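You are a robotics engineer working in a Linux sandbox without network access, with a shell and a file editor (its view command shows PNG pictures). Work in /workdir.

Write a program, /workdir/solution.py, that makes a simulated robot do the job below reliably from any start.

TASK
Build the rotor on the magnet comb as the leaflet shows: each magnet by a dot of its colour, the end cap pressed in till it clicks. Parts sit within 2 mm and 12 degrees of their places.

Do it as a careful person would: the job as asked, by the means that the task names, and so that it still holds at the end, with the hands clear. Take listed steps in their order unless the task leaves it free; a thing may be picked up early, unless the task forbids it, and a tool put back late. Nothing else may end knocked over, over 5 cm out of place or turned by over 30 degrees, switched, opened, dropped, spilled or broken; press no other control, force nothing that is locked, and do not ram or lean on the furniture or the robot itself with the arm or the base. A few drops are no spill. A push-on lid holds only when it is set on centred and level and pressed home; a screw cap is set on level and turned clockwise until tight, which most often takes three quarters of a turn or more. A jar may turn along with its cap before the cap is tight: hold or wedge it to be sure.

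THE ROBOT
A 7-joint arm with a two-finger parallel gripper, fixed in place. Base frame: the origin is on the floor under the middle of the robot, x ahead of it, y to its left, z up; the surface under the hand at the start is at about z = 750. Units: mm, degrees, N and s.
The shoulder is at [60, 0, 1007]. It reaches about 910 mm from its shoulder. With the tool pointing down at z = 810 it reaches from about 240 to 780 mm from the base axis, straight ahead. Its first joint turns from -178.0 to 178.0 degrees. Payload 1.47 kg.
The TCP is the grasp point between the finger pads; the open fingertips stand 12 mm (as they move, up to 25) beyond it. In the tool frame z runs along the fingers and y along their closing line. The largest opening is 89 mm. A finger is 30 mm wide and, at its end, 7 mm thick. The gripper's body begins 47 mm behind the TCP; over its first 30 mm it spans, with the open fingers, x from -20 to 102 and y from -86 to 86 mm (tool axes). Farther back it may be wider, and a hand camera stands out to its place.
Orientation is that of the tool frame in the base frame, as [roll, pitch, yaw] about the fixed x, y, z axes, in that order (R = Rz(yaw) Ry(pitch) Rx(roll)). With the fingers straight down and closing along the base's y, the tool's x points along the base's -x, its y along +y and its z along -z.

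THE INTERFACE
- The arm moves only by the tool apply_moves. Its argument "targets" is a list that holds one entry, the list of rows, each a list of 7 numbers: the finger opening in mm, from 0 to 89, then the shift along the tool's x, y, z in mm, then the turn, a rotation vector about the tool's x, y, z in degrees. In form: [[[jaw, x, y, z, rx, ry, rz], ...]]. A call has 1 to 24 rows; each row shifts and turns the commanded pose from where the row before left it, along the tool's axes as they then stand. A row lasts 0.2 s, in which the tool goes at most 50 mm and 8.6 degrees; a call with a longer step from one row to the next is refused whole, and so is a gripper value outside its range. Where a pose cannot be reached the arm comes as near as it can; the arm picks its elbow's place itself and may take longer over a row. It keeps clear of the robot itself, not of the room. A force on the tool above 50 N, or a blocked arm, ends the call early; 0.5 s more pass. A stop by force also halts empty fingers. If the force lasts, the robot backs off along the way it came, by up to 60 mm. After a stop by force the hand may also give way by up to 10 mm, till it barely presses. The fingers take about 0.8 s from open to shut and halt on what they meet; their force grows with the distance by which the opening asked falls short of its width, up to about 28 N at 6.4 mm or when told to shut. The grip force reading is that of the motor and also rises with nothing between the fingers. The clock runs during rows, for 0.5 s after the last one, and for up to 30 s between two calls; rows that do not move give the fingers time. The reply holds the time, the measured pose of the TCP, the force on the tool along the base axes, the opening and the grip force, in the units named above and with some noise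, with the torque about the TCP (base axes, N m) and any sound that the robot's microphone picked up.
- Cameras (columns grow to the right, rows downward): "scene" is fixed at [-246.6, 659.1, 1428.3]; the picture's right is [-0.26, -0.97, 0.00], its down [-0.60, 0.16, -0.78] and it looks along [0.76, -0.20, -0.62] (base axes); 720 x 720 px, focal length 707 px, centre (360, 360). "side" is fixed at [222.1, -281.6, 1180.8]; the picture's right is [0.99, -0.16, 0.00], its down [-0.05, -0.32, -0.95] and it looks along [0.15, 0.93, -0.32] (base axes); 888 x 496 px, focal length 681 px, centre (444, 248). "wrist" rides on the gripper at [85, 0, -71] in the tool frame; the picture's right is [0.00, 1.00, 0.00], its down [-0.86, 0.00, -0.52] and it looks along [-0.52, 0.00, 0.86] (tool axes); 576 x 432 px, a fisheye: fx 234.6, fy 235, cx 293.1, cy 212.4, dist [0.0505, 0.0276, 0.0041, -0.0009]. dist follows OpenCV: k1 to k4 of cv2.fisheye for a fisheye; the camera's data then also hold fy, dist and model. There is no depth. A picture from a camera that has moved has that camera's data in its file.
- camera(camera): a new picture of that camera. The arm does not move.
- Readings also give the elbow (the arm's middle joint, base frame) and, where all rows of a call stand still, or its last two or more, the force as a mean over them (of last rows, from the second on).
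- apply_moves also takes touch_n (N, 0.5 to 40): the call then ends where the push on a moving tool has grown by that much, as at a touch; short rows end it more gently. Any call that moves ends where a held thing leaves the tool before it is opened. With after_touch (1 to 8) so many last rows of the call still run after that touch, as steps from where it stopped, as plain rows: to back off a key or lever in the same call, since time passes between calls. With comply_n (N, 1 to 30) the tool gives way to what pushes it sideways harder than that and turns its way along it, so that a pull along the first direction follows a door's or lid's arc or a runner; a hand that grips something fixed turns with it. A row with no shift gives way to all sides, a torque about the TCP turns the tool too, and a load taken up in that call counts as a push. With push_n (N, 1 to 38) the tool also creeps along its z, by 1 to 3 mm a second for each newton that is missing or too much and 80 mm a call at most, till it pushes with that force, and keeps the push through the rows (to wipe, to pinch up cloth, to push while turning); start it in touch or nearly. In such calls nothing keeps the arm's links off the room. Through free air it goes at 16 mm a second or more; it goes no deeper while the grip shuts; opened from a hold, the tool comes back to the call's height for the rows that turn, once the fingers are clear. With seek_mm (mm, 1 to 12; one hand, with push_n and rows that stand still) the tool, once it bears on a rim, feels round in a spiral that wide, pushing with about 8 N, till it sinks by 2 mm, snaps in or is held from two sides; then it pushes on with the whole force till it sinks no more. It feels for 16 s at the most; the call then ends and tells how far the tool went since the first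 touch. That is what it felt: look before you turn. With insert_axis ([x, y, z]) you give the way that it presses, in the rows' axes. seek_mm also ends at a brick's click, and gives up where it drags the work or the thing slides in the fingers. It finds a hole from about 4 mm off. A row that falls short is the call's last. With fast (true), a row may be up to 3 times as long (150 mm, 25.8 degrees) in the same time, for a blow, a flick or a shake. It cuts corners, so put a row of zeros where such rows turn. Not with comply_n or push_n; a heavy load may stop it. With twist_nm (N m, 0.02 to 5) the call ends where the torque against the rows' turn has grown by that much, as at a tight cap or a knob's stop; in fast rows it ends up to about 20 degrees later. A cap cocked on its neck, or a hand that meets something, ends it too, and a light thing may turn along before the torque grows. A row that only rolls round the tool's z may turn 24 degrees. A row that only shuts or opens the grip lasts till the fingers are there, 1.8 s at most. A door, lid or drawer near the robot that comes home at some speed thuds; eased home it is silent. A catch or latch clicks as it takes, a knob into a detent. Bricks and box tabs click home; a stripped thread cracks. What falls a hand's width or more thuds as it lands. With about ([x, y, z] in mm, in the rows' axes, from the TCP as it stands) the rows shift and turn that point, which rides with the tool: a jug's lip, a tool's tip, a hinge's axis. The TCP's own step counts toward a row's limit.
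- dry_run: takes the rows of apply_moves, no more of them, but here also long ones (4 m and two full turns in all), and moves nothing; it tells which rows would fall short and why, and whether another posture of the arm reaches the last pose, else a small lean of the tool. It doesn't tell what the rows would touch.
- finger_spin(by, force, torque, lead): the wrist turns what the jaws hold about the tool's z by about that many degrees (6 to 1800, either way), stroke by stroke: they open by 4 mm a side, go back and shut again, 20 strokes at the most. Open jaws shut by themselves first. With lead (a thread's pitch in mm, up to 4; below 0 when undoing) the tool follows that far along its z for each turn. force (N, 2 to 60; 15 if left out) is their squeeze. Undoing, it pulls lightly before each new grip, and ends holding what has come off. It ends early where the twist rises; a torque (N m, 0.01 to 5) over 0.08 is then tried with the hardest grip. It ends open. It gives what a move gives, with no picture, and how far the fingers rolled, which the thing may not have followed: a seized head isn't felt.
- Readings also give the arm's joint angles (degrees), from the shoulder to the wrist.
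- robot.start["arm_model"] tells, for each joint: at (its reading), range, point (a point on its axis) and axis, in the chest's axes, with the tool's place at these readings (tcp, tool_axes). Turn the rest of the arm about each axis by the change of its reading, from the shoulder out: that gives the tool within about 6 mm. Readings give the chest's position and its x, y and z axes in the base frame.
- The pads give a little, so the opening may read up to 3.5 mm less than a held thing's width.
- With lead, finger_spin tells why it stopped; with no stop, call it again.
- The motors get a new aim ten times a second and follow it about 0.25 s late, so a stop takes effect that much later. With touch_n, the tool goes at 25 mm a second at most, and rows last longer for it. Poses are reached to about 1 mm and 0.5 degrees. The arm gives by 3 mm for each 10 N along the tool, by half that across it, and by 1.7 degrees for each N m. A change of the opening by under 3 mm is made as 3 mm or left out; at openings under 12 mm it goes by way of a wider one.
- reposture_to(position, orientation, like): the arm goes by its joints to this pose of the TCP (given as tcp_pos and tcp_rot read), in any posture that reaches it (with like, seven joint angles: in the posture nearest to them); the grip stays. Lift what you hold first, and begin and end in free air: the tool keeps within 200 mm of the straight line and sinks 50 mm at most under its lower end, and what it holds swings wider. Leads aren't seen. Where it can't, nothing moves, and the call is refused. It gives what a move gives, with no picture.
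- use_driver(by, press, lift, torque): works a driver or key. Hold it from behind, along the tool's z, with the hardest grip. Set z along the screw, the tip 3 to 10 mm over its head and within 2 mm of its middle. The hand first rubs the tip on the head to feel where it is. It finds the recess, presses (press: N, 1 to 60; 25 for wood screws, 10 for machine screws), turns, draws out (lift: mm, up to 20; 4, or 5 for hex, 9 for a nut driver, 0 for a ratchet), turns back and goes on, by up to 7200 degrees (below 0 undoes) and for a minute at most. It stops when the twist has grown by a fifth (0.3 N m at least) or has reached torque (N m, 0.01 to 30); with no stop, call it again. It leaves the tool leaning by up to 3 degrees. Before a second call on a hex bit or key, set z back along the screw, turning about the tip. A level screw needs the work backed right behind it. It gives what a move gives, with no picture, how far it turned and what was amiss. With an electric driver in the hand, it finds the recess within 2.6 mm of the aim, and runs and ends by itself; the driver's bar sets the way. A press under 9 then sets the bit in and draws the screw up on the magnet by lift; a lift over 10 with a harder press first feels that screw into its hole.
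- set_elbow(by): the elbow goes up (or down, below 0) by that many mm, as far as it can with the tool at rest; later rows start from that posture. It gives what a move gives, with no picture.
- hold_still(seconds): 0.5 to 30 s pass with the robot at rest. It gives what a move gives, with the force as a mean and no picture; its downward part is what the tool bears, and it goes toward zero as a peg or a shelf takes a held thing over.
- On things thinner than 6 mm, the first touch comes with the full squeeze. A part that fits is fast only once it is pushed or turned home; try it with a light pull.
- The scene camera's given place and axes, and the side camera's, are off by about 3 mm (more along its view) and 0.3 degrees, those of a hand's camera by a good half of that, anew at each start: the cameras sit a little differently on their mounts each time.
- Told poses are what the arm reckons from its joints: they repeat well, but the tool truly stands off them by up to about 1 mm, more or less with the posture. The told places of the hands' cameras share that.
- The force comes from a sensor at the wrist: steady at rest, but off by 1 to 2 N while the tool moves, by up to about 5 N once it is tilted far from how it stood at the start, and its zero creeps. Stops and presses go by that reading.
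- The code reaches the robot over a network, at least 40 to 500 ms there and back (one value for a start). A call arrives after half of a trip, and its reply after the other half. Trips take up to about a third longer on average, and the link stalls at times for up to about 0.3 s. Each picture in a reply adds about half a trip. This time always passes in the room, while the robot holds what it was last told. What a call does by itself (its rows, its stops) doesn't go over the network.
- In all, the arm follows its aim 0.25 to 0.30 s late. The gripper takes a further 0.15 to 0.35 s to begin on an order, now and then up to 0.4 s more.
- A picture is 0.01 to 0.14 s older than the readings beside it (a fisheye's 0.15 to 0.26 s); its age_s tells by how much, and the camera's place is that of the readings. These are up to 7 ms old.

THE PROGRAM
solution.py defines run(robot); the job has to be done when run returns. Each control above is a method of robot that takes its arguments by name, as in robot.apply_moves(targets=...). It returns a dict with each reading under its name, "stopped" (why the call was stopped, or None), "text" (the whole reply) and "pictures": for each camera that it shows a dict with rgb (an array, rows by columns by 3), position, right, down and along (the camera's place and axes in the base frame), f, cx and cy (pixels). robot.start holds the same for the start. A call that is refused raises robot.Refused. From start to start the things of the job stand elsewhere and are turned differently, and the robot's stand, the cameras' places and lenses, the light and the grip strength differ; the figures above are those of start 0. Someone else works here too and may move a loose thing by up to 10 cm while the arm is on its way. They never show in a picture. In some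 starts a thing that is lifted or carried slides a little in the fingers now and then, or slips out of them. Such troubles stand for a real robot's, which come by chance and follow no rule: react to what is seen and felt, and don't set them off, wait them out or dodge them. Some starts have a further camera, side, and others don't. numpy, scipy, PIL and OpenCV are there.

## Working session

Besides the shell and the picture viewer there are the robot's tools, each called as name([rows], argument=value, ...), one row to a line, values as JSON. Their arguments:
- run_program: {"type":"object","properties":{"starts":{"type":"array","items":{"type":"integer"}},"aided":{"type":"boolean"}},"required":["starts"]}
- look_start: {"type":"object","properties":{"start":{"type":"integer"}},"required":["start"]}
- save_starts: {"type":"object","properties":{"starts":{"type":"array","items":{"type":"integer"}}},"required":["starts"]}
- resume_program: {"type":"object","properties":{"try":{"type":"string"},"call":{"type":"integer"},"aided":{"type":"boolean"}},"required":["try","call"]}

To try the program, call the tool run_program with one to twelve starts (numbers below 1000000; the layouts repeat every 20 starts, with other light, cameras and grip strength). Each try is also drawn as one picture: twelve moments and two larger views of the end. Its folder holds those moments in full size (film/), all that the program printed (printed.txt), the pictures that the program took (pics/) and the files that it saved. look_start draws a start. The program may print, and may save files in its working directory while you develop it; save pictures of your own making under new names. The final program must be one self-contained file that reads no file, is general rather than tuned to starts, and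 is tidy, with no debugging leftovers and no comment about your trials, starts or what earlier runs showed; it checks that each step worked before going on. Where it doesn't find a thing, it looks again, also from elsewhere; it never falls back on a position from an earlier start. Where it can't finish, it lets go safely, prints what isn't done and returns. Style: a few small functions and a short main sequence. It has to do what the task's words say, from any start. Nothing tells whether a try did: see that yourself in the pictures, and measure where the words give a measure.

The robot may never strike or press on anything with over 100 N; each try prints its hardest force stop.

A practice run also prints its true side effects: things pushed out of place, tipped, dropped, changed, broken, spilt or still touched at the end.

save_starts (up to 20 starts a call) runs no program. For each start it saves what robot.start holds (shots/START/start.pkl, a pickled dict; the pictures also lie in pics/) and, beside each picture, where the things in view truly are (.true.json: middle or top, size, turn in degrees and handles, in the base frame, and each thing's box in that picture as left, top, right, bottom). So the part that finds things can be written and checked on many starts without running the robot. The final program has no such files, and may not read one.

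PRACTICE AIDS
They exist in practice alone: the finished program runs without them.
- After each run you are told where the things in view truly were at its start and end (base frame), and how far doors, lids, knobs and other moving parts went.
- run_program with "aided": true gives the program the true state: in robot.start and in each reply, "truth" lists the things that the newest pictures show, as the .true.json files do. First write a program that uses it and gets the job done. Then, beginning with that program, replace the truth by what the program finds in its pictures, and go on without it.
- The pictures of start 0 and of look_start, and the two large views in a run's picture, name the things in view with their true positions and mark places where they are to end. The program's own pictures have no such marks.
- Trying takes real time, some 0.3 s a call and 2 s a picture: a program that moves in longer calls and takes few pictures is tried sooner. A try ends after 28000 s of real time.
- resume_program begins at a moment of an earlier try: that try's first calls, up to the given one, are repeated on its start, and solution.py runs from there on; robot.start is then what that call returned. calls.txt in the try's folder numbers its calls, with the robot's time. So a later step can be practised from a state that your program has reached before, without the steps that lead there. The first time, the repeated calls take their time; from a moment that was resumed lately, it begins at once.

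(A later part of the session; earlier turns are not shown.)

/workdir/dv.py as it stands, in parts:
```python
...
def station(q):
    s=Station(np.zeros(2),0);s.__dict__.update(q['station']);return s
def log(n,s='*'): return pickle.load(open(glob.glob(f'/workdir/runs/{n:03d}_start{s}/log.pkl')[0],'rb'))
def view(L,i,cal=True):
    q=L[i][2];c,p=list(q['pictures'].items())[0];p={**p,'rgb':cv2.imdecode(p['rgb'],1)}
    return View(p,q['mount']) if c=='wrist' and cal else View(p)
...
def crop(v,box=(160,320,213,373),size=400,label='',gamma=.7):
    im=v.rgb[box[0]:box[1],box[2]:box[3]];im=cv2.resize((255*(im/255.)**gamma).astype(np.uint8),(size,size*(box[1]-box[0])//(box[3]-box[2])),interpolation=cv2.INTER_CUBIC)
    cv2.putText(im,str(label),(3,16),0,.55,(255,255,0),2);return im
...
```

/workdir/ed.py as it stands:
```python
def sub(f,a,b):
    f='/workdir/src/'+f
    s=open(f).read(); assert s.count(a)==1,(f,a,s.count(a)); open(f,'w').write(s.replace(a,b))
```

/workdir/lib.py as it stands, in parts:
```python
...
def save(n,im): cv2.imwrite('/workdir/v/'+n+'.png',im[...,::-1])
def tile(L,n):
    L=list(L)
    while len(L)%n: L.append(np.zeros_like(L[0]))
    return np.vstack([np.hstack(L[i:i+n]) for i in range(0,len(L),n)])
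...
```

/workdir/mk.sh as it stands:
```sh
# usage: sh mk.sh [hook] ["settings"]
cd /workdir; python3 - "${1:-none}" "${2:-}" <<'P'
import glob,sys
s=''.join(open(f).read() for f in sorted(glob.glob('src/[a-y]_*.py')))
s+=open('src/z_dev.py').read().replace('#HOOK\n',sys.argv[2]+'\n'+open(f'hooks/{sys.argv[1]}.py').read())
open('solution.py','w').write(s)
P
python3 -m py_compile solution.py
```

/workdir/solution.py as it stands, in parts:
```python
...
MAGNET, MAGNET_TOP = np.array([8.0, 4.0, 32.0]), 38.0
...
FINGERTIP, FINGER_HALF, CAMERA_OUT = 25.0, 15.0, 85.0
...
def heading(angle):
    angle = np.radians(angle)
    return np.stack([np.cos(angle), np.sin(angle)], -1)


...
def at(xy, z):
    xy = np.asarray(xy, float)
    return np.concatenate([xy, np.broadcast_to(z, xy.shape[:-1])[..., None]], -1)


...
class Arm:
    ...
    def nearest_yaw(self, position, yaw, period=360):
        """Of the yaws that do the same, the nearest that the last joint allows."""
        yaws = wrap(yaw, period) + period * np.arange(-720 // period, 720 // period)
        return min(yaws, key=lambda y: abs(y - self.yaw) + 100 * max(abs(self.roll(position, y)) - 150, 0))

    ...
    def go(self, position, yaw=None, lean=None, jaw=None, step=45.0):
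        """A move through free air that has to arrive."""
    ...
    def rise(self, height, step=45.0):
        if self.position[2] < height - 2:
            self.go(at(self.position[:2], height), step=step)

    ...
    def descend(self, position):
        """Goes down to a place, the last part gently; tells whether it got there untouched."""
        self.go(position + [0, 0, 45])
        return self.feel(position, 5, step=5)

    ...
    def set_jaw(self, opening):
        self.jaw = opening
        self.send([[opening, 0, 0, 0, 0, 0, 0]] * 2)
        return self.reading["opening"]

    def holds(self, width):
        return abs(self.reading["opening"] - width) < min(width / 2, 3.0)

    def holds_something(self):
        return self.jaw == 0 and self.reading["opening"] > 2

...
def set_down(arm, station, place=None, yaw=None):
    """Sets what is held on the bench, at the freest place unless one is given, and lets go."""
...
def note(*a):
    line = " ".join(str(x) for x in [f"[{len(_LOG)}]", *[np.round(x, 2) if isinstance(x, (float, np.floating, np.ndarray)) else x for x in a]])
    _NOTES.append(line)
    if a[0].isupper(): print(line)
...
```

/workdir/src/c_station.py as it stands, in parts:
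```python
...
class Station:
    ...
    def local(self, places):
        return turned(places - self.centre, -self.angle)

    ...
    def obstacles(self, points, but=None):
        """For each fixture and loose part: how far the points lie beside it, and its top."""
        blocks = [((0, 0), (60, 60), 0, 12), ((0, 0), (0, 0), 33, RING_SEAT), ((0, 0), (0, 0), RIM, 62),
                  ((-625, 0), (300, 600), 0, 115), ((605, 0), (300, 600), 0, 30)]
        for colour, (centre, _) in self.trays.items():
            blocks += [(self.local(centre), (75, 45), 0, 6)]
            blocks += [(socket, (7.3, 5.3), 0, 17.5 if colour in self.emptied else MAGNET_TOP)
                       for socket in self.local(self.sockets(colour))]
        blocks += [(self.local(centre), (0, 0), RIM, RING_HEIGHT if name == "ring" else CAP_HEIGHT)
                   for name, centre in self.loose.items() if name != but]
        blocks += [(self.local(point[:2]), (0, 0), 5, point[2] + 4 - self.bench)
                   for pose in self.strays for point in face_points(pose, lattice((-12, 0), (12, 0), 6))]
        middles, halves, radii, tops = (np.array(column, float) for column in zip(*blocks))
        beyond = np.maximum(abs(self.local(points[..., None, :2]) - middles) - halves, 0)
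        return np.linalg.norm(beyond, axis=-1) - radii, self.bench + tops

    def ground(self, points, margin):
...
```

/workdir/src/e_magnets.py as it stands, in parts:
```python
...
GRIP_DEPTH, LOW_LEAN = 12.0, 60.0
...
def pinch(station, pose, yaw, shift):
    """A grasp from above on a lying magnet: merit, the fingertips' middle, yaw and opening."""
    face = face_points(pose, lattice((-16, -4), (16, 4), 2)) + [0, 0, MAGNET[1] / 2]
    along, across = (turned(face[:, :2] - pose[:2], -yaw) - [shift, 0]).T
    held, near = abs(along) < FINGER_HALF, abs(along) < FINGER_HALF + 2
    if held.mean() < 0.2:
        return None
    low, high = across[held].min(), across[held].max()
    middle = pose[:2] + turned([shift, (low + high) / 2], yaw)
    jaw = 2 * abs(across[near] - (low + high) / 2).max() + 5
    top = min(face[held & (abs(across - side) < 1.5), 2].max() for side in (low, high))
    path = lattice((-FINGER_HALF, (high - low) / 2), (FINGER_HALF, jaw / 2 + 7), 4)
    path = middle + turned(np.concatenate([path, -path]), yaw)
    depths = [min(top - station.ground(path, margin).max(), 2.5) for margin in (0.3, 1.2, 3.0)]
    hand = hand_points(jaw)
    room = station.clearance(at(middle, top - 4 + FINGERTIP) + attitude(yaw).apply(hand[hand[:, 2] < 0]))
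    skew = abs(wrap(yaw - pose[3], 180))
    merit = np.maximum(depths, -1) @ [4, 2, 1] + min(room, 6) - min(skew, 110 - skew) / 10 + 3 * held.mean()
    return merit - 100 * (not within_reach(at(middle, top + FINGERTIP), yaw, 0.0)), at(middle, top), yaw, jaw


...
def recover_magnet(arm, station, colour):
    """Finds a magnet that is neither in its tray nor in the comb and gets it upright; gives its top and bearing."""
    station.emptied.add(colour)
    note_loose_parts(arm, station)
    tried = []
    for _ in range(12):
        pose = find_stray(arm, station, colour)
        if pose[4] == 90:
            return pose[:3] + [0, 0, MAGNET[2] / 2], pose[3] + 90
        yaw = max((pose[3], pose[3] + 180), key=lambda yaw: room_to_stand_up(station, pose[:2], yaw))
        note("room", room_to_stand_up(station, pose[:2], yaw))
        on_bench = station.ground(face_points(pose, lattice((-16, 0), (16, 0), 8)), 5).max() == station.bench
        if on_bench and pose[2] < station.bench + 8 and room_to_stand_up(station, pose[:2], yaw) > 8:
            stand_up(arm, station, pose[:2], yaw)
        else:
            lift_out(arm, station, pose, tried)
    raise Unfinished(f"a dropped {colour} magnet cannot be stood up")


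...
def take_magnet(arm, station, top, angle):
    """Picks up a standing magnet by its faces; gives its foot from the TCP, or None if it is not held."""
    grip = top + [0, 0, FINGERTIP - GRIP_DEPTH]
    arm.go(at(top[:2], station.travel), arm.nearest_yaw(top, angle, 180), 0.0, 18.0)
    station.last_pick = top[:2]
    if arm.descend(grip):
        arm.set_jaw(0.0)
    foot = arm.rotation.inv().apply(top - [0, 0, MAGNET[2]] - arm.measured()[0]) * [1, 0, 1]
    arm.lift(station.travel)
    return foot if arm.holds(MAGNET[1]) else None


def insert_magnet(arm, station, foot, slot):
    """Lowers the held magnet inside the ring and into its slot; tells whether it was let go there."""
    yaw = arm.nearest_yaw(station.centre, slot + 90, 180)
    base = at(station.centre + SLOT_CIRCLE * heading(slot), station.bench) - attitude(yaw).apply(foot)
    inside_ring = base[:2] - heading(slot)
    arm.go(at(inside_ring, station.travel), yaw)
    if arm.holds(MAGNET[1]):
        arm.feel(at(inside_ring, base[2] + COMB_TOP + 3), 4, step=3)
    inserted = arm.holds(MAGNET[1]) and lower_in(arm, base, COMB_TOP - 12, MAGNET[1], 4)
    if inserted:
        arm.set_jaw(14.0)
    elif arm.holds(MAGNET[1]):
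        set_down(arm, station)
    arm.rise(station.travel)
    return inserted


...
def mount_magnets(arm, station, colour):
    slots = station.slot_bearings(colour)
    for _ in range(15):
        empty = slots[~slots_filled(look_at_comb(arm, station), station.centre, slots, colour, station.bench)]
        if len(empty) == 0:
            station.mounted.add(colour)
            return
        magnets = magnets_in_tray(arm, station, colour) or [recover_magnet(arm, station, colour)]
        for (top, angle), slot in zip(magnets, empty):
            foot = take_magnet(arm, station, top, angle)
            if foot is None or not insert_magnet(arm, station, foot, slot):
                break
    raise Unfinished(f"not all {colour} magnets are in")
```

```bash
cd /workdir; grep -vE "peak|lowered|straight" runs/012_start16/notes.txt | cut -c1-130 | sed -n '5,26p'; for s in 15 17 18; do echo == $s; grep -E "Pinch|Ground|Stood|dropped|STUCK|merit|room|stray" runs/012_start$s/notes.txt | sed -E 's/ +/ /g; s/\[(-?[0-9.]+, ){6}.*//' | cut -c1-125; done | head -150
```

```text
[53] in tray [0.36 0.37 0.36 0.33 0.32 0.32 0.31]
[59] STOP stopped in row 4: the held thing left the tool; the commande ['mount_magnets', 'take_magnet', 'lift'] 4 [-212. -112.] 86
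[64] in tray [0.01 0.34 0.37 0.34 0.28 0.3  0.3 ]
[97] dropped 36.35
[101] in tray [ 0.   -0.    0.01  0.    0.33  0.33  0.34]
[110] dropped 40.52
[114] in tray [ 0.01 -0.    0.01  0.    0.02  0.32  0.34]
[123] in tray [ 0.01 -0.    0.02 -0.    0.02  0.31  0.33]
[132] in tray [ 0.01  0.    0.01 -0.    0.02  0.32  0.34]
[141] in tray [ 0.01 -0.    0.02 -0.    0.03  0.3   0.29]
[150] in tray [ 0.01 -0.    0.01  0.    0.02  0.33  0.34]
[159] in tray [ 0.01 -0.    0.01 -0.    0.03  0.32  0.33]
[168] in tray [ 0.01 -0.    0.02 -0.    0.02  0.32  0.32]
[177] in tray [0.01 0.   0.01 0.   0.02 0.32 0.33]
[186] in tray [ 0.01 -0.    0.02  0.    0.02  0.33  0.35]
[195] in tray [ 0.01 -0.01  0.01 -0.    0.01  0.32  0.35]
[204] in tray [ 0.01 -0.    0.02 -0.    0.02  0.32  0.34]
[213] in tray [ 0.    0.    0.01 -0.    0.02  0.33  0.33]
== 15
[61] dropped 21.49
[74] dropped 12.4
[111] dropped 82.49
[124] dropped 88.16
[152] stray [325.22 395.5 752.3 134. -2.82] 0.53 TRUE [325.0, 396.0, 752.0] 43.0 90
[152] stray [314.58 387.3 755.62 137.87 -3.58] 0.36 TRUE [314.0, 388.0, 754.0] -132.0 90
[152] stray [157.21 392.5 753.46 179.73 1.54] 0.45 TRUE [156.0, 393.0, 752.0] -90.0 90
[152] stray [263.63 372.49 758.42 89.5 -2.56] 0.48 TRUE [264.0, 373.0, 758.0] 0.0 90
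[158] stray [325.55 395.32 751.42 134.51 -3.58] 0.56 TRUE [325.0, 396.0, 752.0] 43.0 90
[158] stray [263.79 372.37 757.3 90.14 -2.56] 0.5 TRUE [264.0, 373.0, 758.0] 0.0 90
[158] stray [314.83 387.28 754.58 138. -2.56] 0.38 TRUE [314.0, 388.0, 754.0] -132.0 90
[158] stray [156.93 392.33 752.66 180.02 1.54] 0.49 TRUE [156.0, 393.0, 752.0] -90.0 90
[158] stray [320.93 398.07 777.74 133.32 90. ] 0.24 TRUE [325.0, 396.0, 752.0] 43.0 90
[158] room -inf
[158] merit 17.84
[158] Pinch 130.0 [2.29 1.93] 34.63 [ 45. -180.] -21.16
[164] Ground 1.91 15.7
[165] STUCK 15.7 [ 0.3 -0.3 0.2]
[175] stray [325.47 395.38 751.58 134.38 -5.12] 0.54 TRUE [325.0, 396.0, 752.0] 43.0 90
[175] stray [255.99 376.21 758.1 49.04 -3.84] 0.49 TRUE [256.0, 377.0, 758.0] -41.0 90
[175] stray [314.72 387.45 754.9 138.26 -3.84] 0.37 TRUE [314.0, 388.0, 754.0] -132.0 90
[175] stray [157.09 392.54 753.3 0.02 -2.56] 0.47 TRUE [156.0, 393.0, 752.0] -90.0 90
[175] stray [320.98 397.98 777.5 135. 90. ] 0.24 TRUE [325.0, 396.0, 752.0] 43.0 90
[175] room -inf
[175] merit 15.65
[175] Pinch 0.0 [1.97 2.27] 13.0 [ 45. -180.] -21.16
[182] Ground 0.23 8.1
[194] stray [329.3 179.2 752.3 113.62 -3.84] 0.49 TRUE [329.0, 180.0, 752.0] -156.0 90
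[194] room 17.54
[204] Ground 0.21 8.1
[208] Stood 0.85 [-0.3 -0.2 0.5] 
[217] stray [328.88 178.37 765.74 111.96 90. ] 0.39 TRUE [329.0, 179.0, 766.0] -157.0 180
[259] stray [325.14 395.36 751.58 133.04 1.54] 0.54 
[259] stray [314.25 387.7 754.9 137.1 1.54] 0.35 
[265] stray [325.25 395.33 751.9 132.96 -3.58] 0.53 
[265] stray [314.21 387.41 755.62 136.78 -2.3 ] 0.37 
[265] room -6.44
[265] merit 19.94
[265] Pinch 0.0 [-2.19 2.05] 13.0 [ 90. -165.] -27.94
[271] Ground 2.24 2.7
[283] stray [371.15 157.68 755.78 106.91 -1.79] 0.35 
[283] room 16.88
[293] Ground 0.41 4.1
[297] Stood 0.85 [ 0.3 -0.3 0.1] 
[306] stray [370.98 157.85 765.26 196.44 90. ] 0.39 
[355] stray [324.93 395.32 751.42 133.87 2.56] 0.52 
[361] stray [325.5 395.24 752.78 132.66 -3.84] 0.5 
[361] room -10.9
[361] merit 24.5
[361] Pinch 90.0 [6.62 6.1 ] 36.93 [ 45. -180.] -21.16
[367] Ground 0.29 32.1
[379] stray [329.28 179.34 752.3 113.3 -3.84] 0.48 
[379] room 17.54
[389] Ground 0.41 8.1
[393] Stood 0.35 [-0.2 -0.4 0.4] 
[402] stray [330.11 177.62 765.86 110.04 90. ] 0.4 
[462] stray [156.54 392.29 752.66 179.44 4.86] 0.53 
[468] stray [156.18 392.29 752.78 180.53 5.38] 0.49 
[468] room 0.0
[468] merit 25.62
[468] Pinch 0.0 [-9. -0.08] 13.0 [ 45. -180.] -21.16
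[474] Ground -0.14 8.1
[486] stray [328.84 180.03 752.62 113.17 -4.86] 0.48 
[486] room 17.54
[496] Ground 0.01 8.1
[500] Stood 0.65 [-0.5 -0.2 -0.2] 
[509] stray [329.23 178.15 766.1 111. 90. ] 0.4 
== 17
[73] dropped 21.75
[86] dropped 89.68
[99] dropped 76.93
[112] dropped 91.0
[152] stray [185.66 518.26 754.78 71.47 -14.98] 0.5 TRUE [185.0, 520.0, 756.0] 162.0 77
[152] stray [336.78 476.5 755.58 154.66 -1.54] 0.43 TRUE [336.0, 477.0, 754.0] 66.0 90
[152] stray [198.6 507.66 754.46 8.77 -1.54] 0.23 TRUE [185.0, 520.0, 756.0] 162.0 77
[152] stray [317.78 500.13 767.5 229.08 90. ] 0.35 TRUE [318.0, 500.0, 766.0] -40.0 0
[152] stray [307.31 537.5 766.84 224.52 90. ] 0.35 TRUE [307.0, 538.0, 766.0] -43.0 1
[158] stray [185.29 518.02 754.3 71.79 -13.44] 0.49 TRUE [185.0, 520.0, 756.0] 162.0 77
[158] stray [336.42 475.86 754.78 158.85 9.6 ] 0.47 TRUE [336.0, 477.0, 754.0] 66.0 90
[158] stray [318.2 499.63 765.76 228.6 90. ] 0.34 TRUE [318.0, 500.0, 766.0] -40.0 0
[158] stray [307.31 537.39 765.7 228.6 90. ] 0.33 TRUE [307.0, 538.0, 766.0] -43.0 1
[182] stray [185.67 518.31 754.78 72.5 -13.44] 0.48 TRUE [185.0, 520.0, 756.0] 162.0 77
[182] stray [336.42 476.15 755.42 158.24 6.4 ] 0.44 TRUE [336.0, 477.0, 754.0] 66.0 90
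[182] stray [318.48 499.87 766.72 228.84 90. ] 0.34 TRUE [318.0, 500.0, 766.0] -40.0 0
[188] stray [185.21 518.48 754.78 71.47 -14.98] 0.52 TRUE [185.0, 520.0, 756.0] 162.0 77
[188] stray [336.28 476.28 754.62 156. 5.38] 0.43 TRUE [336.0, 477.0, 754.0] 66.0 90
[188] stray [318.08 499.74 765.1 228.36 90. ] 0.33 TRUE [318.0, 500.0, 766.0] -40.0 0
[212] stray [185.01 518.22 754.78 71.47 -14.98] 0.51 TRUE [185.0, 520.0, 756.0] 162.0 77
[212] stray [336.08 476.19 755.1 156.13 2.56] 0.42 TRUE [336.0, 477.0, 754.0] 66.0 90
[218] stray [184.66 517.93 754.3 81.01 -7.42] 0.49 TRUE [185.0, 520.0, 756.0] 162.0 77
[218] stray [336.08 475.74 754.78 155.74 4.86] 0.38 TRUE [336.0, 477.0, 754.0] 66.0 90
[218] room -10.4
[218] merit 21.48
[218] Pinch 0.0 [-13.68 6.16] 13.0 [ 30. -180.] -18.43
[223] Ground -3.21 4.0
[235] stray [319.31 331.42 754.78 116.58 -2.56] 0.38 TRUE [319.0, 332.0, 754.0] 27.0 90
[235] room 22.17
[245] Ground 1.31 4.0
[249] Stood -0.45 [-0.1 0.4 0.9] 
[258] stray [318.73 332.31 766.24 207.6 90. ] 0.4 TRUE [319.0, 333.0, 766.0] -63.0 0
[313] stray [185.42 518.77 756.3 71.95 -19.84] 0.5 TRUE [185.0, 520.0, 756.0] 162.0 77
[319] stray [185.74 518.89 755.1 72.5 -16. ] 0.51 TRUE [185.0, 520.0, 756.0] 162.0 77
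[319] stray [197.52 508.44 753.1 10.5 0. ] 0.26 TRUE [185.0, 520.0, 756.0] 162.0 77
[319] room -inf
[319] merit 26.15
[319] Pinch 0.0 [-0.9 -2.86] 13.0 [ 30. -180.] -18.43
[326] Ground -0.11 7.9
[338] stray [313.92 330.16 750.42 114.72 -1.54] 0.51 TRUE [314.0, 331.0, 752.0] 25.0 90
[338] room 22.85
[348] Ground 1.11 7.9
[352] Stood 0.45 [0. 0.5 0.9] 
[361] stray [313.5 329.33 766.06 113.4 90. ] 0.38 TRUE [314.0, 330.0, 766.0] 24.0 0
== 18
[86] dropped 5.51
[99] dropped 3.89
[123] dropped 34.02
[136] dropped 37.85
[148] stray [466.6 183.47 752.58 50.64 6.4 ] 0.62 TRUE [466.0, 183.0, 752.0] 141.0 90
[148] stray [446.07 111.38 752.9 25.06 -4.86] 0.6 TRUE [446.0, 111.0, 752.0] -66.0 90
[148] stray [436.7 127.79 752.9 178.96 5.89] 0.62 TRUE [437.0, 128.0, 752.0] -92.0 90
[148] stray [407.26 291.71 756.22 126.37 14.46] 0.41 TRUE [407.0, 291.0, 756.0] 34.0 103
[148] stray [416.32 259.39 788.64 120.96 90. ] 0.22 TRUE [407.0, 291.0, 756.0] 34.0 103
[154] stray [466.4 183.28 752.42 50.26 -4.86] 0.56 TRUE [466.0, 183.0, 752.0] 141.0 90
[154] stray [446.14 111.42 753.22 24.4 -3.84] 0.64 TRUE [446.0, 111.0, 752.0] -66.0 90
[154] stray [436.88 127.75 753.38 -0.51 -5.38] 0.61 TRUE [437.0, 128.0, 752.0] -92.0 90
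[154] stray [407.27 291.67 756.22 126.14 13.18] 0.44 TRUE [407.0, 291.0, 756.0] 34.0 103
[154] stray [426.6 259.19 789.66 118.56 90. ] 0.2 TRUE [407.0, 291.0, 756.0] 34.0 103
[154] room -inf
[154] merit 26.15
[154] Pinch 0.0 [1.92 2.31] 13.0 [ -15. -150.] -143.73
[160] Ground -0.38 8.2
[172] stray [339.98 54.75 751.38 125.36 -3.58] 0.52 TRUE [340.0, 55.0, 752.0] -144.0 90
[172] stray [445.92 111.49 752.3 24.42 4.86] 0.39 TRUE [446.0, 111.0, 752.0] -66.0 90
[172] stray [436.79 128.01 751.7 -0.03 5.38] 0.46 TRUE [437.0, 128.0, 752.0] -92.0 90
[172] room 22.17
[182] Ground 0.61 8.2
[186] Stood -0.55 [-0.3 -0.4 -0.2] 
[195] stray [435.97 125.64 755.58 1.26 8.58] 0.41 TRUE [437.0, 128.0, 752.0] -92.0 90
[195] stray [445.88 111.38 752.42 24.26 3.84] 0.38 TRUE [446.0, 111.0, 752.0] -66.0 90
[195] stray [339.45 55.64 765.9 125.04 90. ] 0.4 TRUE [339.0, 56.0, 766.0] -145.0 180
[219] stray [436.82 127.91 751.38 179.09 -5.38] 0.45 TRUE [437.0, 128.0, 752.0] -92.0 90
[219] stray [445.56 110.53 753.26 24.51 5.38] 0.39 TRUE [446.0, 111.0, 752.0] -66.0 90
[225] stray [445.89 111.22 752.58 23.1 -5.38] 0.55 TRUE [446.0, 111.0, 752.0] -66.0 90
[225] stray [436.56 127.72 752.9 177.36 6.4 ] 0.56 TRUE [437.0, 128.0, 752.0] -92.0 90
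[225] stray [351.66 239.2 755.1 105.41 2.82] 0.47 TRUE [350.0, 241.0, 752.0] 13.0 90
[225] stray [428.21 117.26 751.06 119.68 20.1 ] 0.2 TRUE [437.0, 128.0, 752.0] -92.0 90
[225] stray [421.28 245.12 786.9 132.12 90. ] 0.18 TRUE [407.0, 291.0, 756.0] 34.0 103
[225] room -inf
[225] merit 10.63
```

```bash
cd /workdir; cat > nt.sh <<'P'
# compact recovery notes: sh nt.sh run start
grep -E "Pinch|Ground|Stood|dropped|STUCK|room|STOP|Blocked|LAY" runs/$1_start$2/notes.txt | sed -E 's/ +/ /g; s/\[(-?[0-9.]+, ){6}.*//; s/stopped in row [0-9]+: //; s/; the commande//' | cut -c1-100 | tr '\n' ';'; echo
P
sh nt.sh 012 18;  grep -E "stray" runs/012_start18/notes.txt | sed -E 's/ +/ /g' | awk -F'[][]' '$2>225 && $2<420' | cut -c1-110
```

```text
[86] dropped 5.51;[99] dropped 3.89;[109] STOP the held thing left the tool ['mount_magnets', 'take_magnet', 'lift'] 4 [-197. -69.] 868.;[123] dropped 34.02;[136] dropped 37.85;[154] room -inf;[154] Pinch 0.0 [1.92 2.31] 13.0 [ -15. -150.] -143.73;[160] Ground -0.38 8.2;[172] room 22.17;[182] Ground 0.61 8.2;[186] Stood -0.55 [-0.3 -0.4 -0.2] ;[225] room -inf;[225] Pinch 160.0 [23.73 5.72] 15.92 [ -15. -150.] -143.73;[231] Ground 2.81 0.0;[239] room -inf;[239] Pinch 160.0 [23.67 5.92] 15.92 [ -15. -150.] -143.73;[245] Ground 3.29 0.0;[253] room -inf;[253] Pinch 0.0 [0. 0.] 13.0 [ -15. -150.] -143.73;[256] Ground 9.26 12.9;[264] room -inf;[264] Pinch 0.0 [8.23 3.64] 13.0 [ -15. -150.] -143.73;[267] Ground 9.72 12.5;[275] room -inf;[275] Pinch 0.0 [-8.25 -3.61] 13.0 [ -15. -150.] -143.73;[278] Ground 11.64 12.9;[286] room -inf;[286] Pinch 0.0 [-16.52 -7.14] 13.0 [ -15. -150.] -143.73;[289] Ground 12.41 12.5;[297] room -inf;[297] Pinch 90.0 [ 3.57 -8.26] 36.8 [ -15. -150.] -143.73;[300] Ground 12.28 36.3;[308] room -inf;[308] Pinch 90.0 [0.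 0.] 36.8 [ -15. -150.] -143.73;[314] Ground 0.28 32.0;[327] room 22.17;[337] Ground 1.01 8.2;[341] Stood -0.65 [-0.1 -0.6 0.3] ;[380] room -inf;[380] Pinch 100.0 [ 1.1 -8.93] 37.71 [ -15. -150.] -143.73;[386] Ground 1.08 32.8;[398] room 22.17;[408] Ground 0.41 8.2;[412] Stood 1.05 [-0.2 -0.8 0. ] ;[470] room 0.0;[470] Pinch 80.0 [-14.98 -0.88] 38.22 [ -15. -150.] -143.73;[476] Ground 1.11 32.0;[488] room 14.47;[498] Ground 0.31 8.2;[502] Stood 0.25 [-0.2 -1.1 0.8] ;[559] room 0.0;[559] Pinch 0.0 [ 1.78 -2.41] 13.0 [ -15. -150.] -143.73;[565] Ground -0.09 8.2;[577] room 22.09;[587] Ground 0.21 8.2;[591] Stood -0.35 [-0.2 -0.7 0. ] ;
[239] stray [436.68 127.85 753.22 177.74 5.89] 0.55 TRUE [437.0, 128.0, 752.0] -92.0 90
[239] stray [446.05 111.42 752.9 23.6 -5.38] 0.55 TRUE [446.0, 111.0, 752.0] -66.0 90
[239] stray [350.57 240.24 753.58 104.64 1.54] 0.48 TRUE [350.0, 241.0, 752.0] 13.0 90
[239] stray [358.9 215.04 745.78 95.01 -19.97] 0.11 TRUE [350.0, 241.0, 752.0] 13.0 90
[239] stray [421.05 245.33 786.9 125.52 90. ] 0.19 TRUE [407.0, 291.0, 756.0] 34.0 103
[253] stray [436.61 127.78 753.26 -2.4 -5.38] 0.55 TRUE [437.0, 128.0, 752.0] -92.0 90
[253] stray [445.97 111.3 753.38 23.62 -6.4 ] 0.54 TRUE [446.0, 111.0, 752.0] -66.0 90
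[253] stray [350.69 239.92 753.9 104.77 1.54] 0.47 TRUE [350.0, 241.0, 752.0] 13.0 90
[253] stray [359.05 206.17 746.9 109.74 37.38] 0.16 TRUE [350.0, 241.0, 752.0] 13.0 90
[253] stray [420.94 246.2 786.06 123.36 90. ] 0.18 TRUE [407.0, 291.0, 756.0] 34.0 103
[264] stray [445.86 111.3 752.9 23.87 -6.4 ] 0.55 TRUE [446.0, 111.0, 752.0] -66.0 90
[264] stray [436.65 127.78 753.42 177.62 5.38] 0.55 TRUE [437.0, 128.0, 752.0] -92.0 90
[264] stray [350.46 240.41 753.58 107.01 2.56] 0.47 TRUE [350.0, 241.0, 752.0] 13.0 90
[264] stray [428.05 117.37 751.22 119.62 20.86] 0.21 TRUE [437.0, 128.0, 752.0] -92.0 90
[264] stray [420.97 245.69 786.66 120.48 90. ] 0.19 TRUE [407.0, 291.0, 756.0] 34.0 103
[275] stray [445.59 111.01 752.1 23.62 -5.38] 0.54 TRUE [446.0, 111.0, 752.0] -66.0 90
[275] stray [436.43 127.67 752.42 -2. -4.86] 0.55 TRUE [437.0, 128.0, 752.0] -92.0 90
[275] stray [350.42 239.8 753.58 105.02 2.56] 0.47 TRUE [350.0, 241.0, 752.0] 13.0 90
[275] stray [427.75 117.02 750.42 119.6 19.84] 0.21 TRUE [437.0, 128.0, 752.0] -92.0 90
[275] stray [420.86 245.79 786.06 128.52 90. ] 0.18 TRUE [407.0, 291.0, 756.0] 34.0 103
[286] stray [446.08 111.33 752.26 23.36 -5.38] 0.55 TRUE [446.0, 111.0, 752.0] -66.0 90
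[286] stray [436.78 127.86 752.9 -2.7 -6.4 ] 0.56 TRUE [437.0, 128.0, 752.0] -92.0 90
[286] stray [350.69 240.32 753.58 105.3 2.56] 0.49 TRUE [350.0, 241.0, 752.0] 13.0 90
[286] stray [428. 117.34 750.1 119.49 19.84] 0.2 TRUE [437.0, 128.0, 752.0] -92.0 90
[286] stray [421.04 245.94 786. 126.72 90. ] 0.19 TRUE [407.0, 291.0, 756.0] 34.0 103
[297] stray [445.97 111.33 752.9 23.36 -6.4 ] 0.55 TRUE [446.0, 111.0, 752.0] -66.0 90
[297] stray [436.55 127.93 752.9 -2.91 -5.38] 0.56 TRUE [437.0, 128.0, 752.0] -92.0 90
[297] stray [350.18 240.83 752.78 104.66 1.54] 0.48 TRUE [350.0, 241.0, 752.0] 13.0 90
[297] stray [360.98 212.22 752.02 95.01 -7.42] 0.12 TRUE [350.0, 241.0, 752.0] 13.0 90
[297] stray [421.14 245.25 786.66 119.88 90. ] 0.19 TRUE [407.0, 291.0, 756.0] 34.0 103
[308] stray [446.16 111.33 753.7 23.3 -6.4 ] 0.53 TRUE [446.0, 111.0, 752.0] -66.0 90
[308] stray [436.89 127.82 753.58 -2.38 -6.4 ] 0.55 TRUE [437.0, 128.0, 752.0] -92.0 90
[308] stray [352.07 239.15 755.58 105.28 2.56] 0.47 TRUE [350.0, 241.0, 752.0] 13.0 90
[308] stray [428.4 117.44 751.38 118.78 18.56] 0.2 TRUE [437.0, 128.0, 752.0] -92.0 90
[308] stray [421.95 243.76 788.4 132.6 90. ] 0.19 TRUE [407.0, 291.0, 756.0] 34.0 103
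[327] stray [340.55 55.77 751.7 126. 3.58] 0.53 TRUE [341.0, 56.0, 752.0] 36.0 90
[327] stray [435.93 127.15 752.3 179.06 -7.04] 0.46 TRUE [436.0, 127.0, 752.0] -93.0 90
[350] stray [436.05 127.4 751.9 178.45 -5.38] 0.45 TRUE [436.0, 127.0, 752.0] -93.0 90
[350] stray [339.96 56.6 765.24 127.56 90. ] 0.4 TRUE [340.0, 57.0, 766.0] 36.0 1
[374] stray [436.03 127.35 752.58 -0.8 6.4 ] 0.46 TRUE [436.0, 127.0, 752.0] -93.0 90
[380] stray [436.1 127.46 752.9 177.04 6.4 ] 0.57 TRUE [436.0, 127.0, 752.0] -93.0 90
[380] stray [350.52 240.37 753.58 104.38 2.56] 0.49 TRUE [350.0, 241.0, 752.0] 13.0 90
[380] stray [360.18 205.62 746.9 109.84 40.96] 0.16 TRUE [350.0, 241.0, 752.0] 13.0 90
[380] stray [369.33 195.72 763.1 89.23 -2.56] 0.24 TRUE [350.0, 241.0, 752.0] 13.0 90
[380] stray [419.03 249.1 786.54 122.64 90. ] 0.2 TRUE [407.0, 291.0, 756.0] 34.0 103
[398] stray [340.31 55.39 751.7 125.74 1.54] 0.53 TRUE [341.0, 55.0, 752.0] -144.0 90
```

```bash
cd /workdir; python3 - <<'P'
from dv import *
L=log(12,18)
for i in [*range(225,232),*range(253,258),*range(264,268),298,299,309,310,311]:
    n,k,q=L[i]
    if n=='camera': continue
    print(i,q['by'][-3:-1],len(k['targets'][0]),k.get('touch_n',''),q['tcp_pos'],q['tcp_rot'][2],q['wrist_force'],q['wrist_torque'],q['opening'],np.round(q['joint angles']).astype(int).tolist(),(q['stopped'] or '')[11:50])
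save('a',tile([crop(view(L,k),(80,260,203,383),440,k) for k in (248,250,252)],3))
P
```

```text
225 ['go', 'move'] 4  [470.3, 117.5, 868.1] 3.0 [-0.2, -0.1, 0.2] [0.02, -0.03, 0.01] 16.0 [34, 0, -18, 135, 0, 45, 13] 
226 ['go', 'move'] 2  [469.3, 116.5, 830.4] 3.5 [0.1, -0.1, 0.1] [0.02, 0.01, 0.0] 16.0 [33, 5, -17, 137, 2, 39, 11] 
227 ['feel', 'move'] 11 5 [469.3, 116.6, 784.7] 3.0 [0.0, -0.4, 0.1] [0.06, 0.01, 0.0] 16.0 [32, 11, -16, 138, 6, 31, 8] 
228 ['feel', 'move'] 7 3 [470.0, 116.3, 779.5] 3.0 [-0.1, -0.2, 0.1] [0.03, -0.01, 0.0] 16.0 [32, 12, -16, 138, 6, 30, 8] row 5: the force on the tool changed by
229 ['grip_on_ground', 'move'] 2  [469.9, 116.3, 779.5] 3.0 [-0.1, -0.3, 0.2] [0.04, -0.03, 0.01] 16.0 [32, 12, -16, 138, 6, 30, 8] 
230 ['grip_on_ground', 'set_jaw'] 2  [469.7, 116.4, 779.7] 3.5 [-0.1, 0.0, -0.1] [0.0, -0.02, 0.0] 0.0 [32, 12, -16, 138, 6, 30, 8] 
231 ['feel', 'move'] 6 8 [469.3, 116.3, 787.3] 3.5 [-0.1, -0.1, -0.1] [0.02, -0.02, 0.0] 0.0 [32, 11, -16, 138, 6, 32, 8] 
253 ['go', 'move'] 22  [446.1, 111.9, 868.9] -156.2 [-0.1, -0.1, 0.2] [0.02, -0.01, 0.01] 12.9 [13, -5, 3, 140, 1, 45, 172] 
254 ['go', 'move'] 2  [446.3, 111.0, 831.1] -156.1 [-0.1, -0.3, 0.0] [0.04, -0.01, 0.0] 12.9 [13, 0, 3, 142, 0, 38, 172] 
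255 ['feel', 'move'] 11 5 [446.0, 110.8, 787.2] -156.6 [-0.3, 0.2, 0.8] [0.02, -0.05, 0.01] 12.9 [13, 7, 3, 143, 0, 30, 173] row 11: the force on the tool changed b
256 ['feel', 'move'] 6 8 [445.7, 110.6, 794.9] -156.6 [-0.3, -0.2, 0.0] [0.04, -0.04, 0.0] 12.9 [13, 6, 3, 143, 0, 31, 173] 
257 ['go', 'move'] 5  [446.2, 110.7, 868.4] -156.1 [-0.4, 0.0, 0.1] [0.01, -0.05, 0.0] 12.9 [13, -5, 3, 140, 0, 45, 172] 
264 ['go', 'move'] 22  [454.1, 115.4, 868.6] -156.4 [-0.3, 0.0, 0.0] [0.0, -0.04, 0.0] 12.5 [14, -3, 2, 138, 0, 45, 173] 
265 ['go', 'move'] 2  [453.9, 114.6, 830.9] -156.3 [-0.4, -0.1, 0.3] [0.02, -0.05, 0.0] 12.5 [14, 2, 2, 140, 0, 39, 173] 
266 ['feel', 'move'] 11 5 [454.0, 114.7, 787.4] -156.3 [-0.4, -0.3, 0.1] [0.06, -0.05, 0.0] 12.5 [14, 8, 2, 141, -1, 31, 173] row 11: the force on the tool changed b
267 ['feel', 'move'] 6 8 [454.2, 114.5, 794.9] -156.3 [-0.4, -0.3, -0.1] [0.04, -0.06, 0.0] 12.5 [14, 7, 2, 141, -1, 32, 173] 
298 ['go', 'move'] 2  [449.8, 103.4, 827.8] -66.9 [-0.3, -0.4, 0.2] [0.07, -0.04, 0.0] 36.7 [20, 1, -6, 142, 0, 38, 82] 
299 ['feel', 'move'] 11 5 [449.8, 103.2, 786.4] -66.4 [-0.7, -0.3, 1.5] [0.04, -0.05, 0.01] 36.3 [20, 7, -5, 143, 1, 30, 80] row 11: the force on the tool changed b
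309 ['go', 'move'] 2  [446.1, 110.8, 828.4] -66.6 [-0.3, -0.1, -0.1] [0.03, -0.03, 0.01] 36.7 [19, 0, -3, 142, 0, 37, 82] 
310 ['feel', 'move'] 11 5 [445.9, 111.1, 783.0] -66.6 [-0.2, -0.3, 0.0] [0.05, -0.01, 0.01] 36.7 [19, 8, -2, 143, 1, 29, 82] 
311 ['feel', 'move'] 8 3 [446.1, 111.6, 774.4] -66.6 [-0.2, -0.3, 0.8] [0.05, 0.02, 0.0] 36.7 [19, 9, -2, 143, 1, 28, 82] row 7: the force on the tool changed by
```

View /workdir/v/a.png

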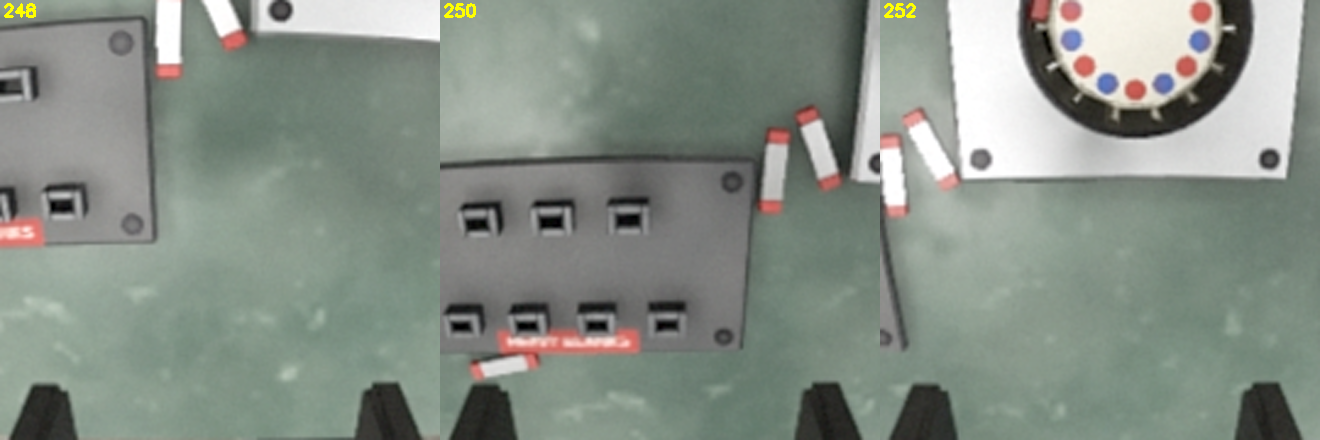

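```bash
cd /workdir; python3 - <<'P'
from ed import sub
sub('c_station.py','''        beyond = np.maximum(abs(self.local(points[..., None, :2]) - middles) - halves, 0)
        return np.linalg.norm(beyond, axis=-1) - radii, self.bench + tops
''','''        beyond = abs(self.local(points[..., None, :2]) - middles) - halves
        gaps = np.linalg.norm(np.maximum(beyond, 0), axis=-1) + np.minimum(beyond.max(-1), 0) - radii
        return gaps, self.bench + tops
''')
sub('c_station.py','(0, 0), 5, point[2] + 4 - self.bench)','(0, 0), 4.5, point[2] + 3 - self.bench)')
sub('e_magnets.py','for margin in (0.3, 1.2, 3.0)]','for margin in (-2.0, 0.3, 1.2, 3.0)]')
sub('e_magnets.py','np.maximum(depths, -1) @ [4, 2, 1]','np.maximum(depths, -1) @ [4, 4, 2, 1]')
sub('e_magnets.py','    for _ in range(12):\n        pose = find_stray','    for _ in range(16):\n        pose = find_stray')
sub('e_magnets.py','    for _ in range(15):\n        empty','    for _ in range(20):\n        empty')
sub('e_magnets.py','''    """Picks up a standing magnet by its faces; gives its foot from the TCP, or None if it is not held."""
    grip = top + [0, 0, FINGERTIP - GRIP_DEPTH]
    arm.go(at(top[:2], station.travel), arm.nearest_yaw(top, angle, 180), 0.0, 18.0)
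    station.last_pick = top[:2]
    if arm.descend(grip):
        arm.set_jaw(0.0)
''','''    """Picks up a standing magnet by its faces; gives its foot from the TCP, or None if it is not held so.

    Where something stands in the fingers' way, their sides take it by its edges and set it on the free bench."""
    station.last_pick = top[:2]
    for turn, shift in ((0, 0), (90, 11), (90, -11)):
        grip = top + at(shift * heading(angle + turn), FINGERTIP - GRIP_DEPTH)
        arm.rise(station.travel)
        arm.go(at(grip[:2], station.travel), arm.nearest_yaw(top, angle + turn, 180), 0.0, 18.0)
        if arm.descend(grip):
            arm.set_jaw(0.0)
            break
        note("Blocked", turn, shift, arm.position[2] - grip[2])
''')
sub('e_magnets.py','''    return foot if arm.holds(MAGNET[1]) else None
''','''    if arm.holds(MAGNET[1]):
        return foot
    if arm.holds_something():
        set_down(arm, station)
    return None
''')
P
sh mk.sh drop "SEED=0;PROB=0.55;FAR=100;DROPS={'red':4,'blue':0}"; cp solution.py /tmp/s1.py; grep -n "set_down\|def " runs/012_start16/calls.txt | head -3; sed -n '108,118p' runs/012_start16/calls.txt | cut -c1-140
```

```text
108 188.3 s apply_moves
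109 190.3 s apply_moves
110 191.7 s apply_moves
111 193.1 s apply_moves
112 193.3 s camera
113 195.3 s apply_moves
114 195.5 s camera
115 197.0 s apply_moves
116 198.2 s apply_moves
117 200.9 s apply_moves
118 202.9 s apply_moves
```

run_program(starts=[16,19,0], aided=true)

```text
start 16: the program ran to its end; ended at 735 s after 375 calls; force stops 0; side effects: none; picture: runs/013_start16/film.png
truly, at the start (base frame, mm): steel rotor ring middle [361.0, -51.0, 769.0], turned 122.0 degrees; red magnet blank middle [378.0, 202.0, 772.0], turned -90.0 degrees; red magnet blank middle [378.0, 174.0, 772.0], turned -90.0 degrees; red magnet blank middle [378.0, 146.0, 772.0], turned -90.0 degrees; red magnet blank middle [378.0, 118.0, 772.0], turned -90.0 degrees; red magnet blank middle [422.0, 188.0, 772.0], turned -90.0 degrees; red magnet blank middle [422.0, 160.0, 772.0], turned -90.0 degrees; red magnet blank middle [422.0, 132.0, 772.0], turned -90.0 degrees; blue magnet blank middle [378.0, -138.0, 772.0], turned -90.0 degrees; blue magnet blank middle [378.0, -166.0, 772.0], turned -90.0 degrees; blue magnet blank middle [378.0, -194.0, 772.0], turned -90.0 degrees; blue magnet blank middle [378.0, -222.0, 772.0], turned -90.0 degrees; blue magnet blank middle [422.0, -152.0, 772.0], turned -90.0 degrees; blue magnet blank middle [422.0, -180.0, 772.0], turned -90.0 degrees; blue magnet blank middle [422.0, -208.0, 772.0], turned -90.0 degrees; spoked end cap middle [514.0, -180.0, 761.0], turned -29.0 degrees
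truly, at the end (base frame, mm): steel rotor ring middle [490.0, -10.0, 793.0], turned 168.0 degrees; red magnet blank middle [512.0, 0.0, 790.0], turned -64.0 degrees; red magnet blank middle [495.0, 14.0, 790.0], turned -12.0 degrees; red magnet blank middle [394.0, 144.0, 760.0], turned 88.0 degrees; red magnet blank middle [397.0, 97.0, 772.0], turned -77.0 degrees; red magnet blank middle [475.0, 9.0, 790.0], turned -141.0 degrees; red magnet blank middle [441.0, 104.0, 758.0], turned 89.0 degrees; red magnet blank middle [405.0, 160.0, 758.0], turned 5.0 degrees; blue magnet blank middle [378.0, -138.0, 772.0], turned -90.0 degrees; blue magnet blank middle [378.0, -166.0, 772.0], turned -90.0 degrees; blue magnet blank middle [378.0, -194.0, 772.0], turned -90.0 degrees; blue magnet blank middle [378.0, -222.0, 772.0], turned -90.0 degrees; blue magnet blank middle [422.0, -152.0, 772.0], turned -90.0 degrees; blue magnet blank middle [422.0, -180.0, 772.0], turned -90.0 degrees; blue magnet blank middle [422.0, -208.0, 772.0], turned -90.0 degrees; spoked end cap middle [514.0, -180.0, 761.0], turned -29.0 degrees
Stopped, as a dropped red magnet cannot be stood up. Not done: the red magnets, the blue magnets, the end cap.
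real 528

start 19: the program ran to its end; ended at 901 s after 505 calls; force stops 0; side effects: none; picture: runs/013_start19/film.png
truly, at the start (base frame, mm): steel rotor ring middle [392.0, 272.0, 769.0], turned -60.0 degrees; red magnet blank middle [266.0, 481.0, 772.0], turned -45.0 degrees; red magnet blank middle [285.0, 461.0, 772.0], turned -45.0 degrees; red magnet blank middle [305.0, 441.0, 772.0], turned -45.0 degrees; red magnet blank middle [325.0, 422.0, 772.0], turned -45.0 degrees; red magnet blank middle [307.0, 502.0, 772.0], turned -45.0 degrees; red magnet blank middle [326.0, 482.0, 772.0], turned -45.0 degrees; red magnet blank middle [346.0, 463.0, 772.0], turned -45.0 degrees; blue magnet blank middle [506.0, 241.0, 772.0], turned -45.0 degrees; blue magnet blank middle [526.0, 221.0, 772.0], turned -45.0 degrees; blue magnet blank middle [546.0, 201.0, 772.0], turned -45.0 degrees; blue magnet blank middle [566.0, 181.0, 772.0], turned -45.0 degrees; blue magnet blank middle [547.0, 262.0, 772.0], turned -45.0 degrees; blue magnet blank middle [567.0, 242.0, 772.0], turned -45.0 degrees; blue magnet blank middle [587.0, 222.0, 772.0], turned -45.0 degrees; spoked end cap middle [598.0, 338.0, 761.0], turned -106.0 degrees
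truly, at the end (base frame, mm): steel rotor ring middle [495.0, 410.0, 793.0], turned -56.0 degrees; red magnet blank middle [515.0, 397.0, 790.0], turned -122.0 degrees; red magnet blank middle [477.0, 393.0, 790.0], turned -42.0 degrees; red magnet blank middle [518.0, 419.0, 790.0], turned -71.0 degrees; red magnet blank middle [503.0, 433.0, 790.0], turned -19.0 degrees; red magnet blank middle [497.0, 387.0, 790.0], turned 6.0 degrees; red magnet blank middle [482.0, 431.0, 790.0], turned 32.0 degrees; red magnet blank middle [471.0, 413.0, 790.0], turned -96.0 degrees; blue magnet blank middle [506.0, 241.0, 772.0], turned -45.0 degrees; blue magnet blank middle [526.0, 221.0, 772.0], turned -45.0 degrees; blue magnet blank middle [546.0, 201.0, 772.0], turned -45.0 degrees; blue magnet blank middle [566.0, 181.0, 772.0], turned -45.0 degrees; blue magnet blank middle [547.0, 262.0, 772.0], turned -45.0 degrees; blue magnet blank middle [567.0, 242.0, 772.0], turned -45.0 degrees; blue magnet blank middle [587.0, 222.0, 772.0], turned -45.0 degrees; spoked end cap middle [598.0, 338.0, 761.0], turned -106.0 degrees
Stopped, as stress test done. Not done: the blue magnets, the end cap.
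real 621

start 0: the program ran to its end; ended at 777 s after 373 calls; force stops 0; side effects: none; picture: runs/013_start0/film.png
truly, at the start (base frame, mm): steel rotor ring middle [318.0, 694.0, 769.0], turned -74.0 degrees; red magnet blank middle [230.0, 587.0, 772.0], turned -45.0 degrees; red magnet blank middle [250.0, 567.0, 772.0], turned -45.0 degrees; red magnet blank middle [270.0, 547.0, 772.0], turned -45.0 degrees; red magnet blank middle [290.0, 528.0, 772.0], turned -45.0 degrees; red magnet blank middle [271.0, 608.0, 772.0], turned -45.0 degrees; red magnet blank middle [291.0, 588.0, 772.0], turned -45.0 degrees; red magnet blank middle [311.0, 569.0, 772.0], turned -45.0 degrees; blue magnet blank middle [471.0, 347.0, 772.0], turned -45.0 degrees; blue magnet blank middle [491.0, 327.0, 772.0], turned -45.0 degrees; blue magnet blank middle [510.0, 307.0, 772.0], turned -45.0 degrees; blue magnet blank middle [530.0, 287.0, 772.0], turned -45.0 degrees; blue magnet blank middle [512.0, 368.0, 772.0], turned -45.0 degrees; blue magnet blank middle [532.0, 348.0, 772.0], turned -45.0 degrees; blue magnet blank middle [551.0, 328.0, 772.0], turned -45.0 degrees; spoked end cap middle [628.0, 401.0, 761.0], turned 132.0 degrees
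truly, at the end (base frame, mm): steel rotor ring middle [460.0, 516.0, 793.0], turned -109.0 degrees; red magnet blank middle [480.0, 503.0, 790.0], turned -122.0 degrees; red magnet blank middle [482.0, 525.0, 790.0], turned -71.0 degrees; red magnet blank middle [436.0, 519.0, 790.0], turned 84.0 degrees; red magnet blank middle [442.0, 500.0, 790.0], turned -43.0 degrees; red magnet blank middle [467.0, 539.0, 790.0], turned -21.0 degrees; red magnet blank middle [462.0, 493.0, 790.0], turned 6.0 degrees; red magnet blank middle [446.0, 537.0, 790.0], turned 33.0 degrees; blue magnet blank middle [471.0, 347.0, 772.0], turned -45.0 degrees; blue magnet blank middle [491.0, 327.0, 772.0], turned -45.0 degrees; blue magnet blank middle [510.0, 307.0, 772.0], turned -45.0 degrees; blue magnet blank middle [530.0, 287.0, 772.0], turned -45.0 degrees; blue magnet blank middle [512.0, 368.0, 772.0], turned -45.0 degrees; blue magnet blank middle [532.0, 348.0, 772.0], turned -45.0 degrees; blue magnet blank middle [551.0, 328.0, 772.0], turned -45.0 degrees; spoked end cap middle [628.0, 401.0, 761.0], turned 132.0 degrees
Stopped, as stress test done. Not done: the blue magnets, the end cap.
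real 530
```

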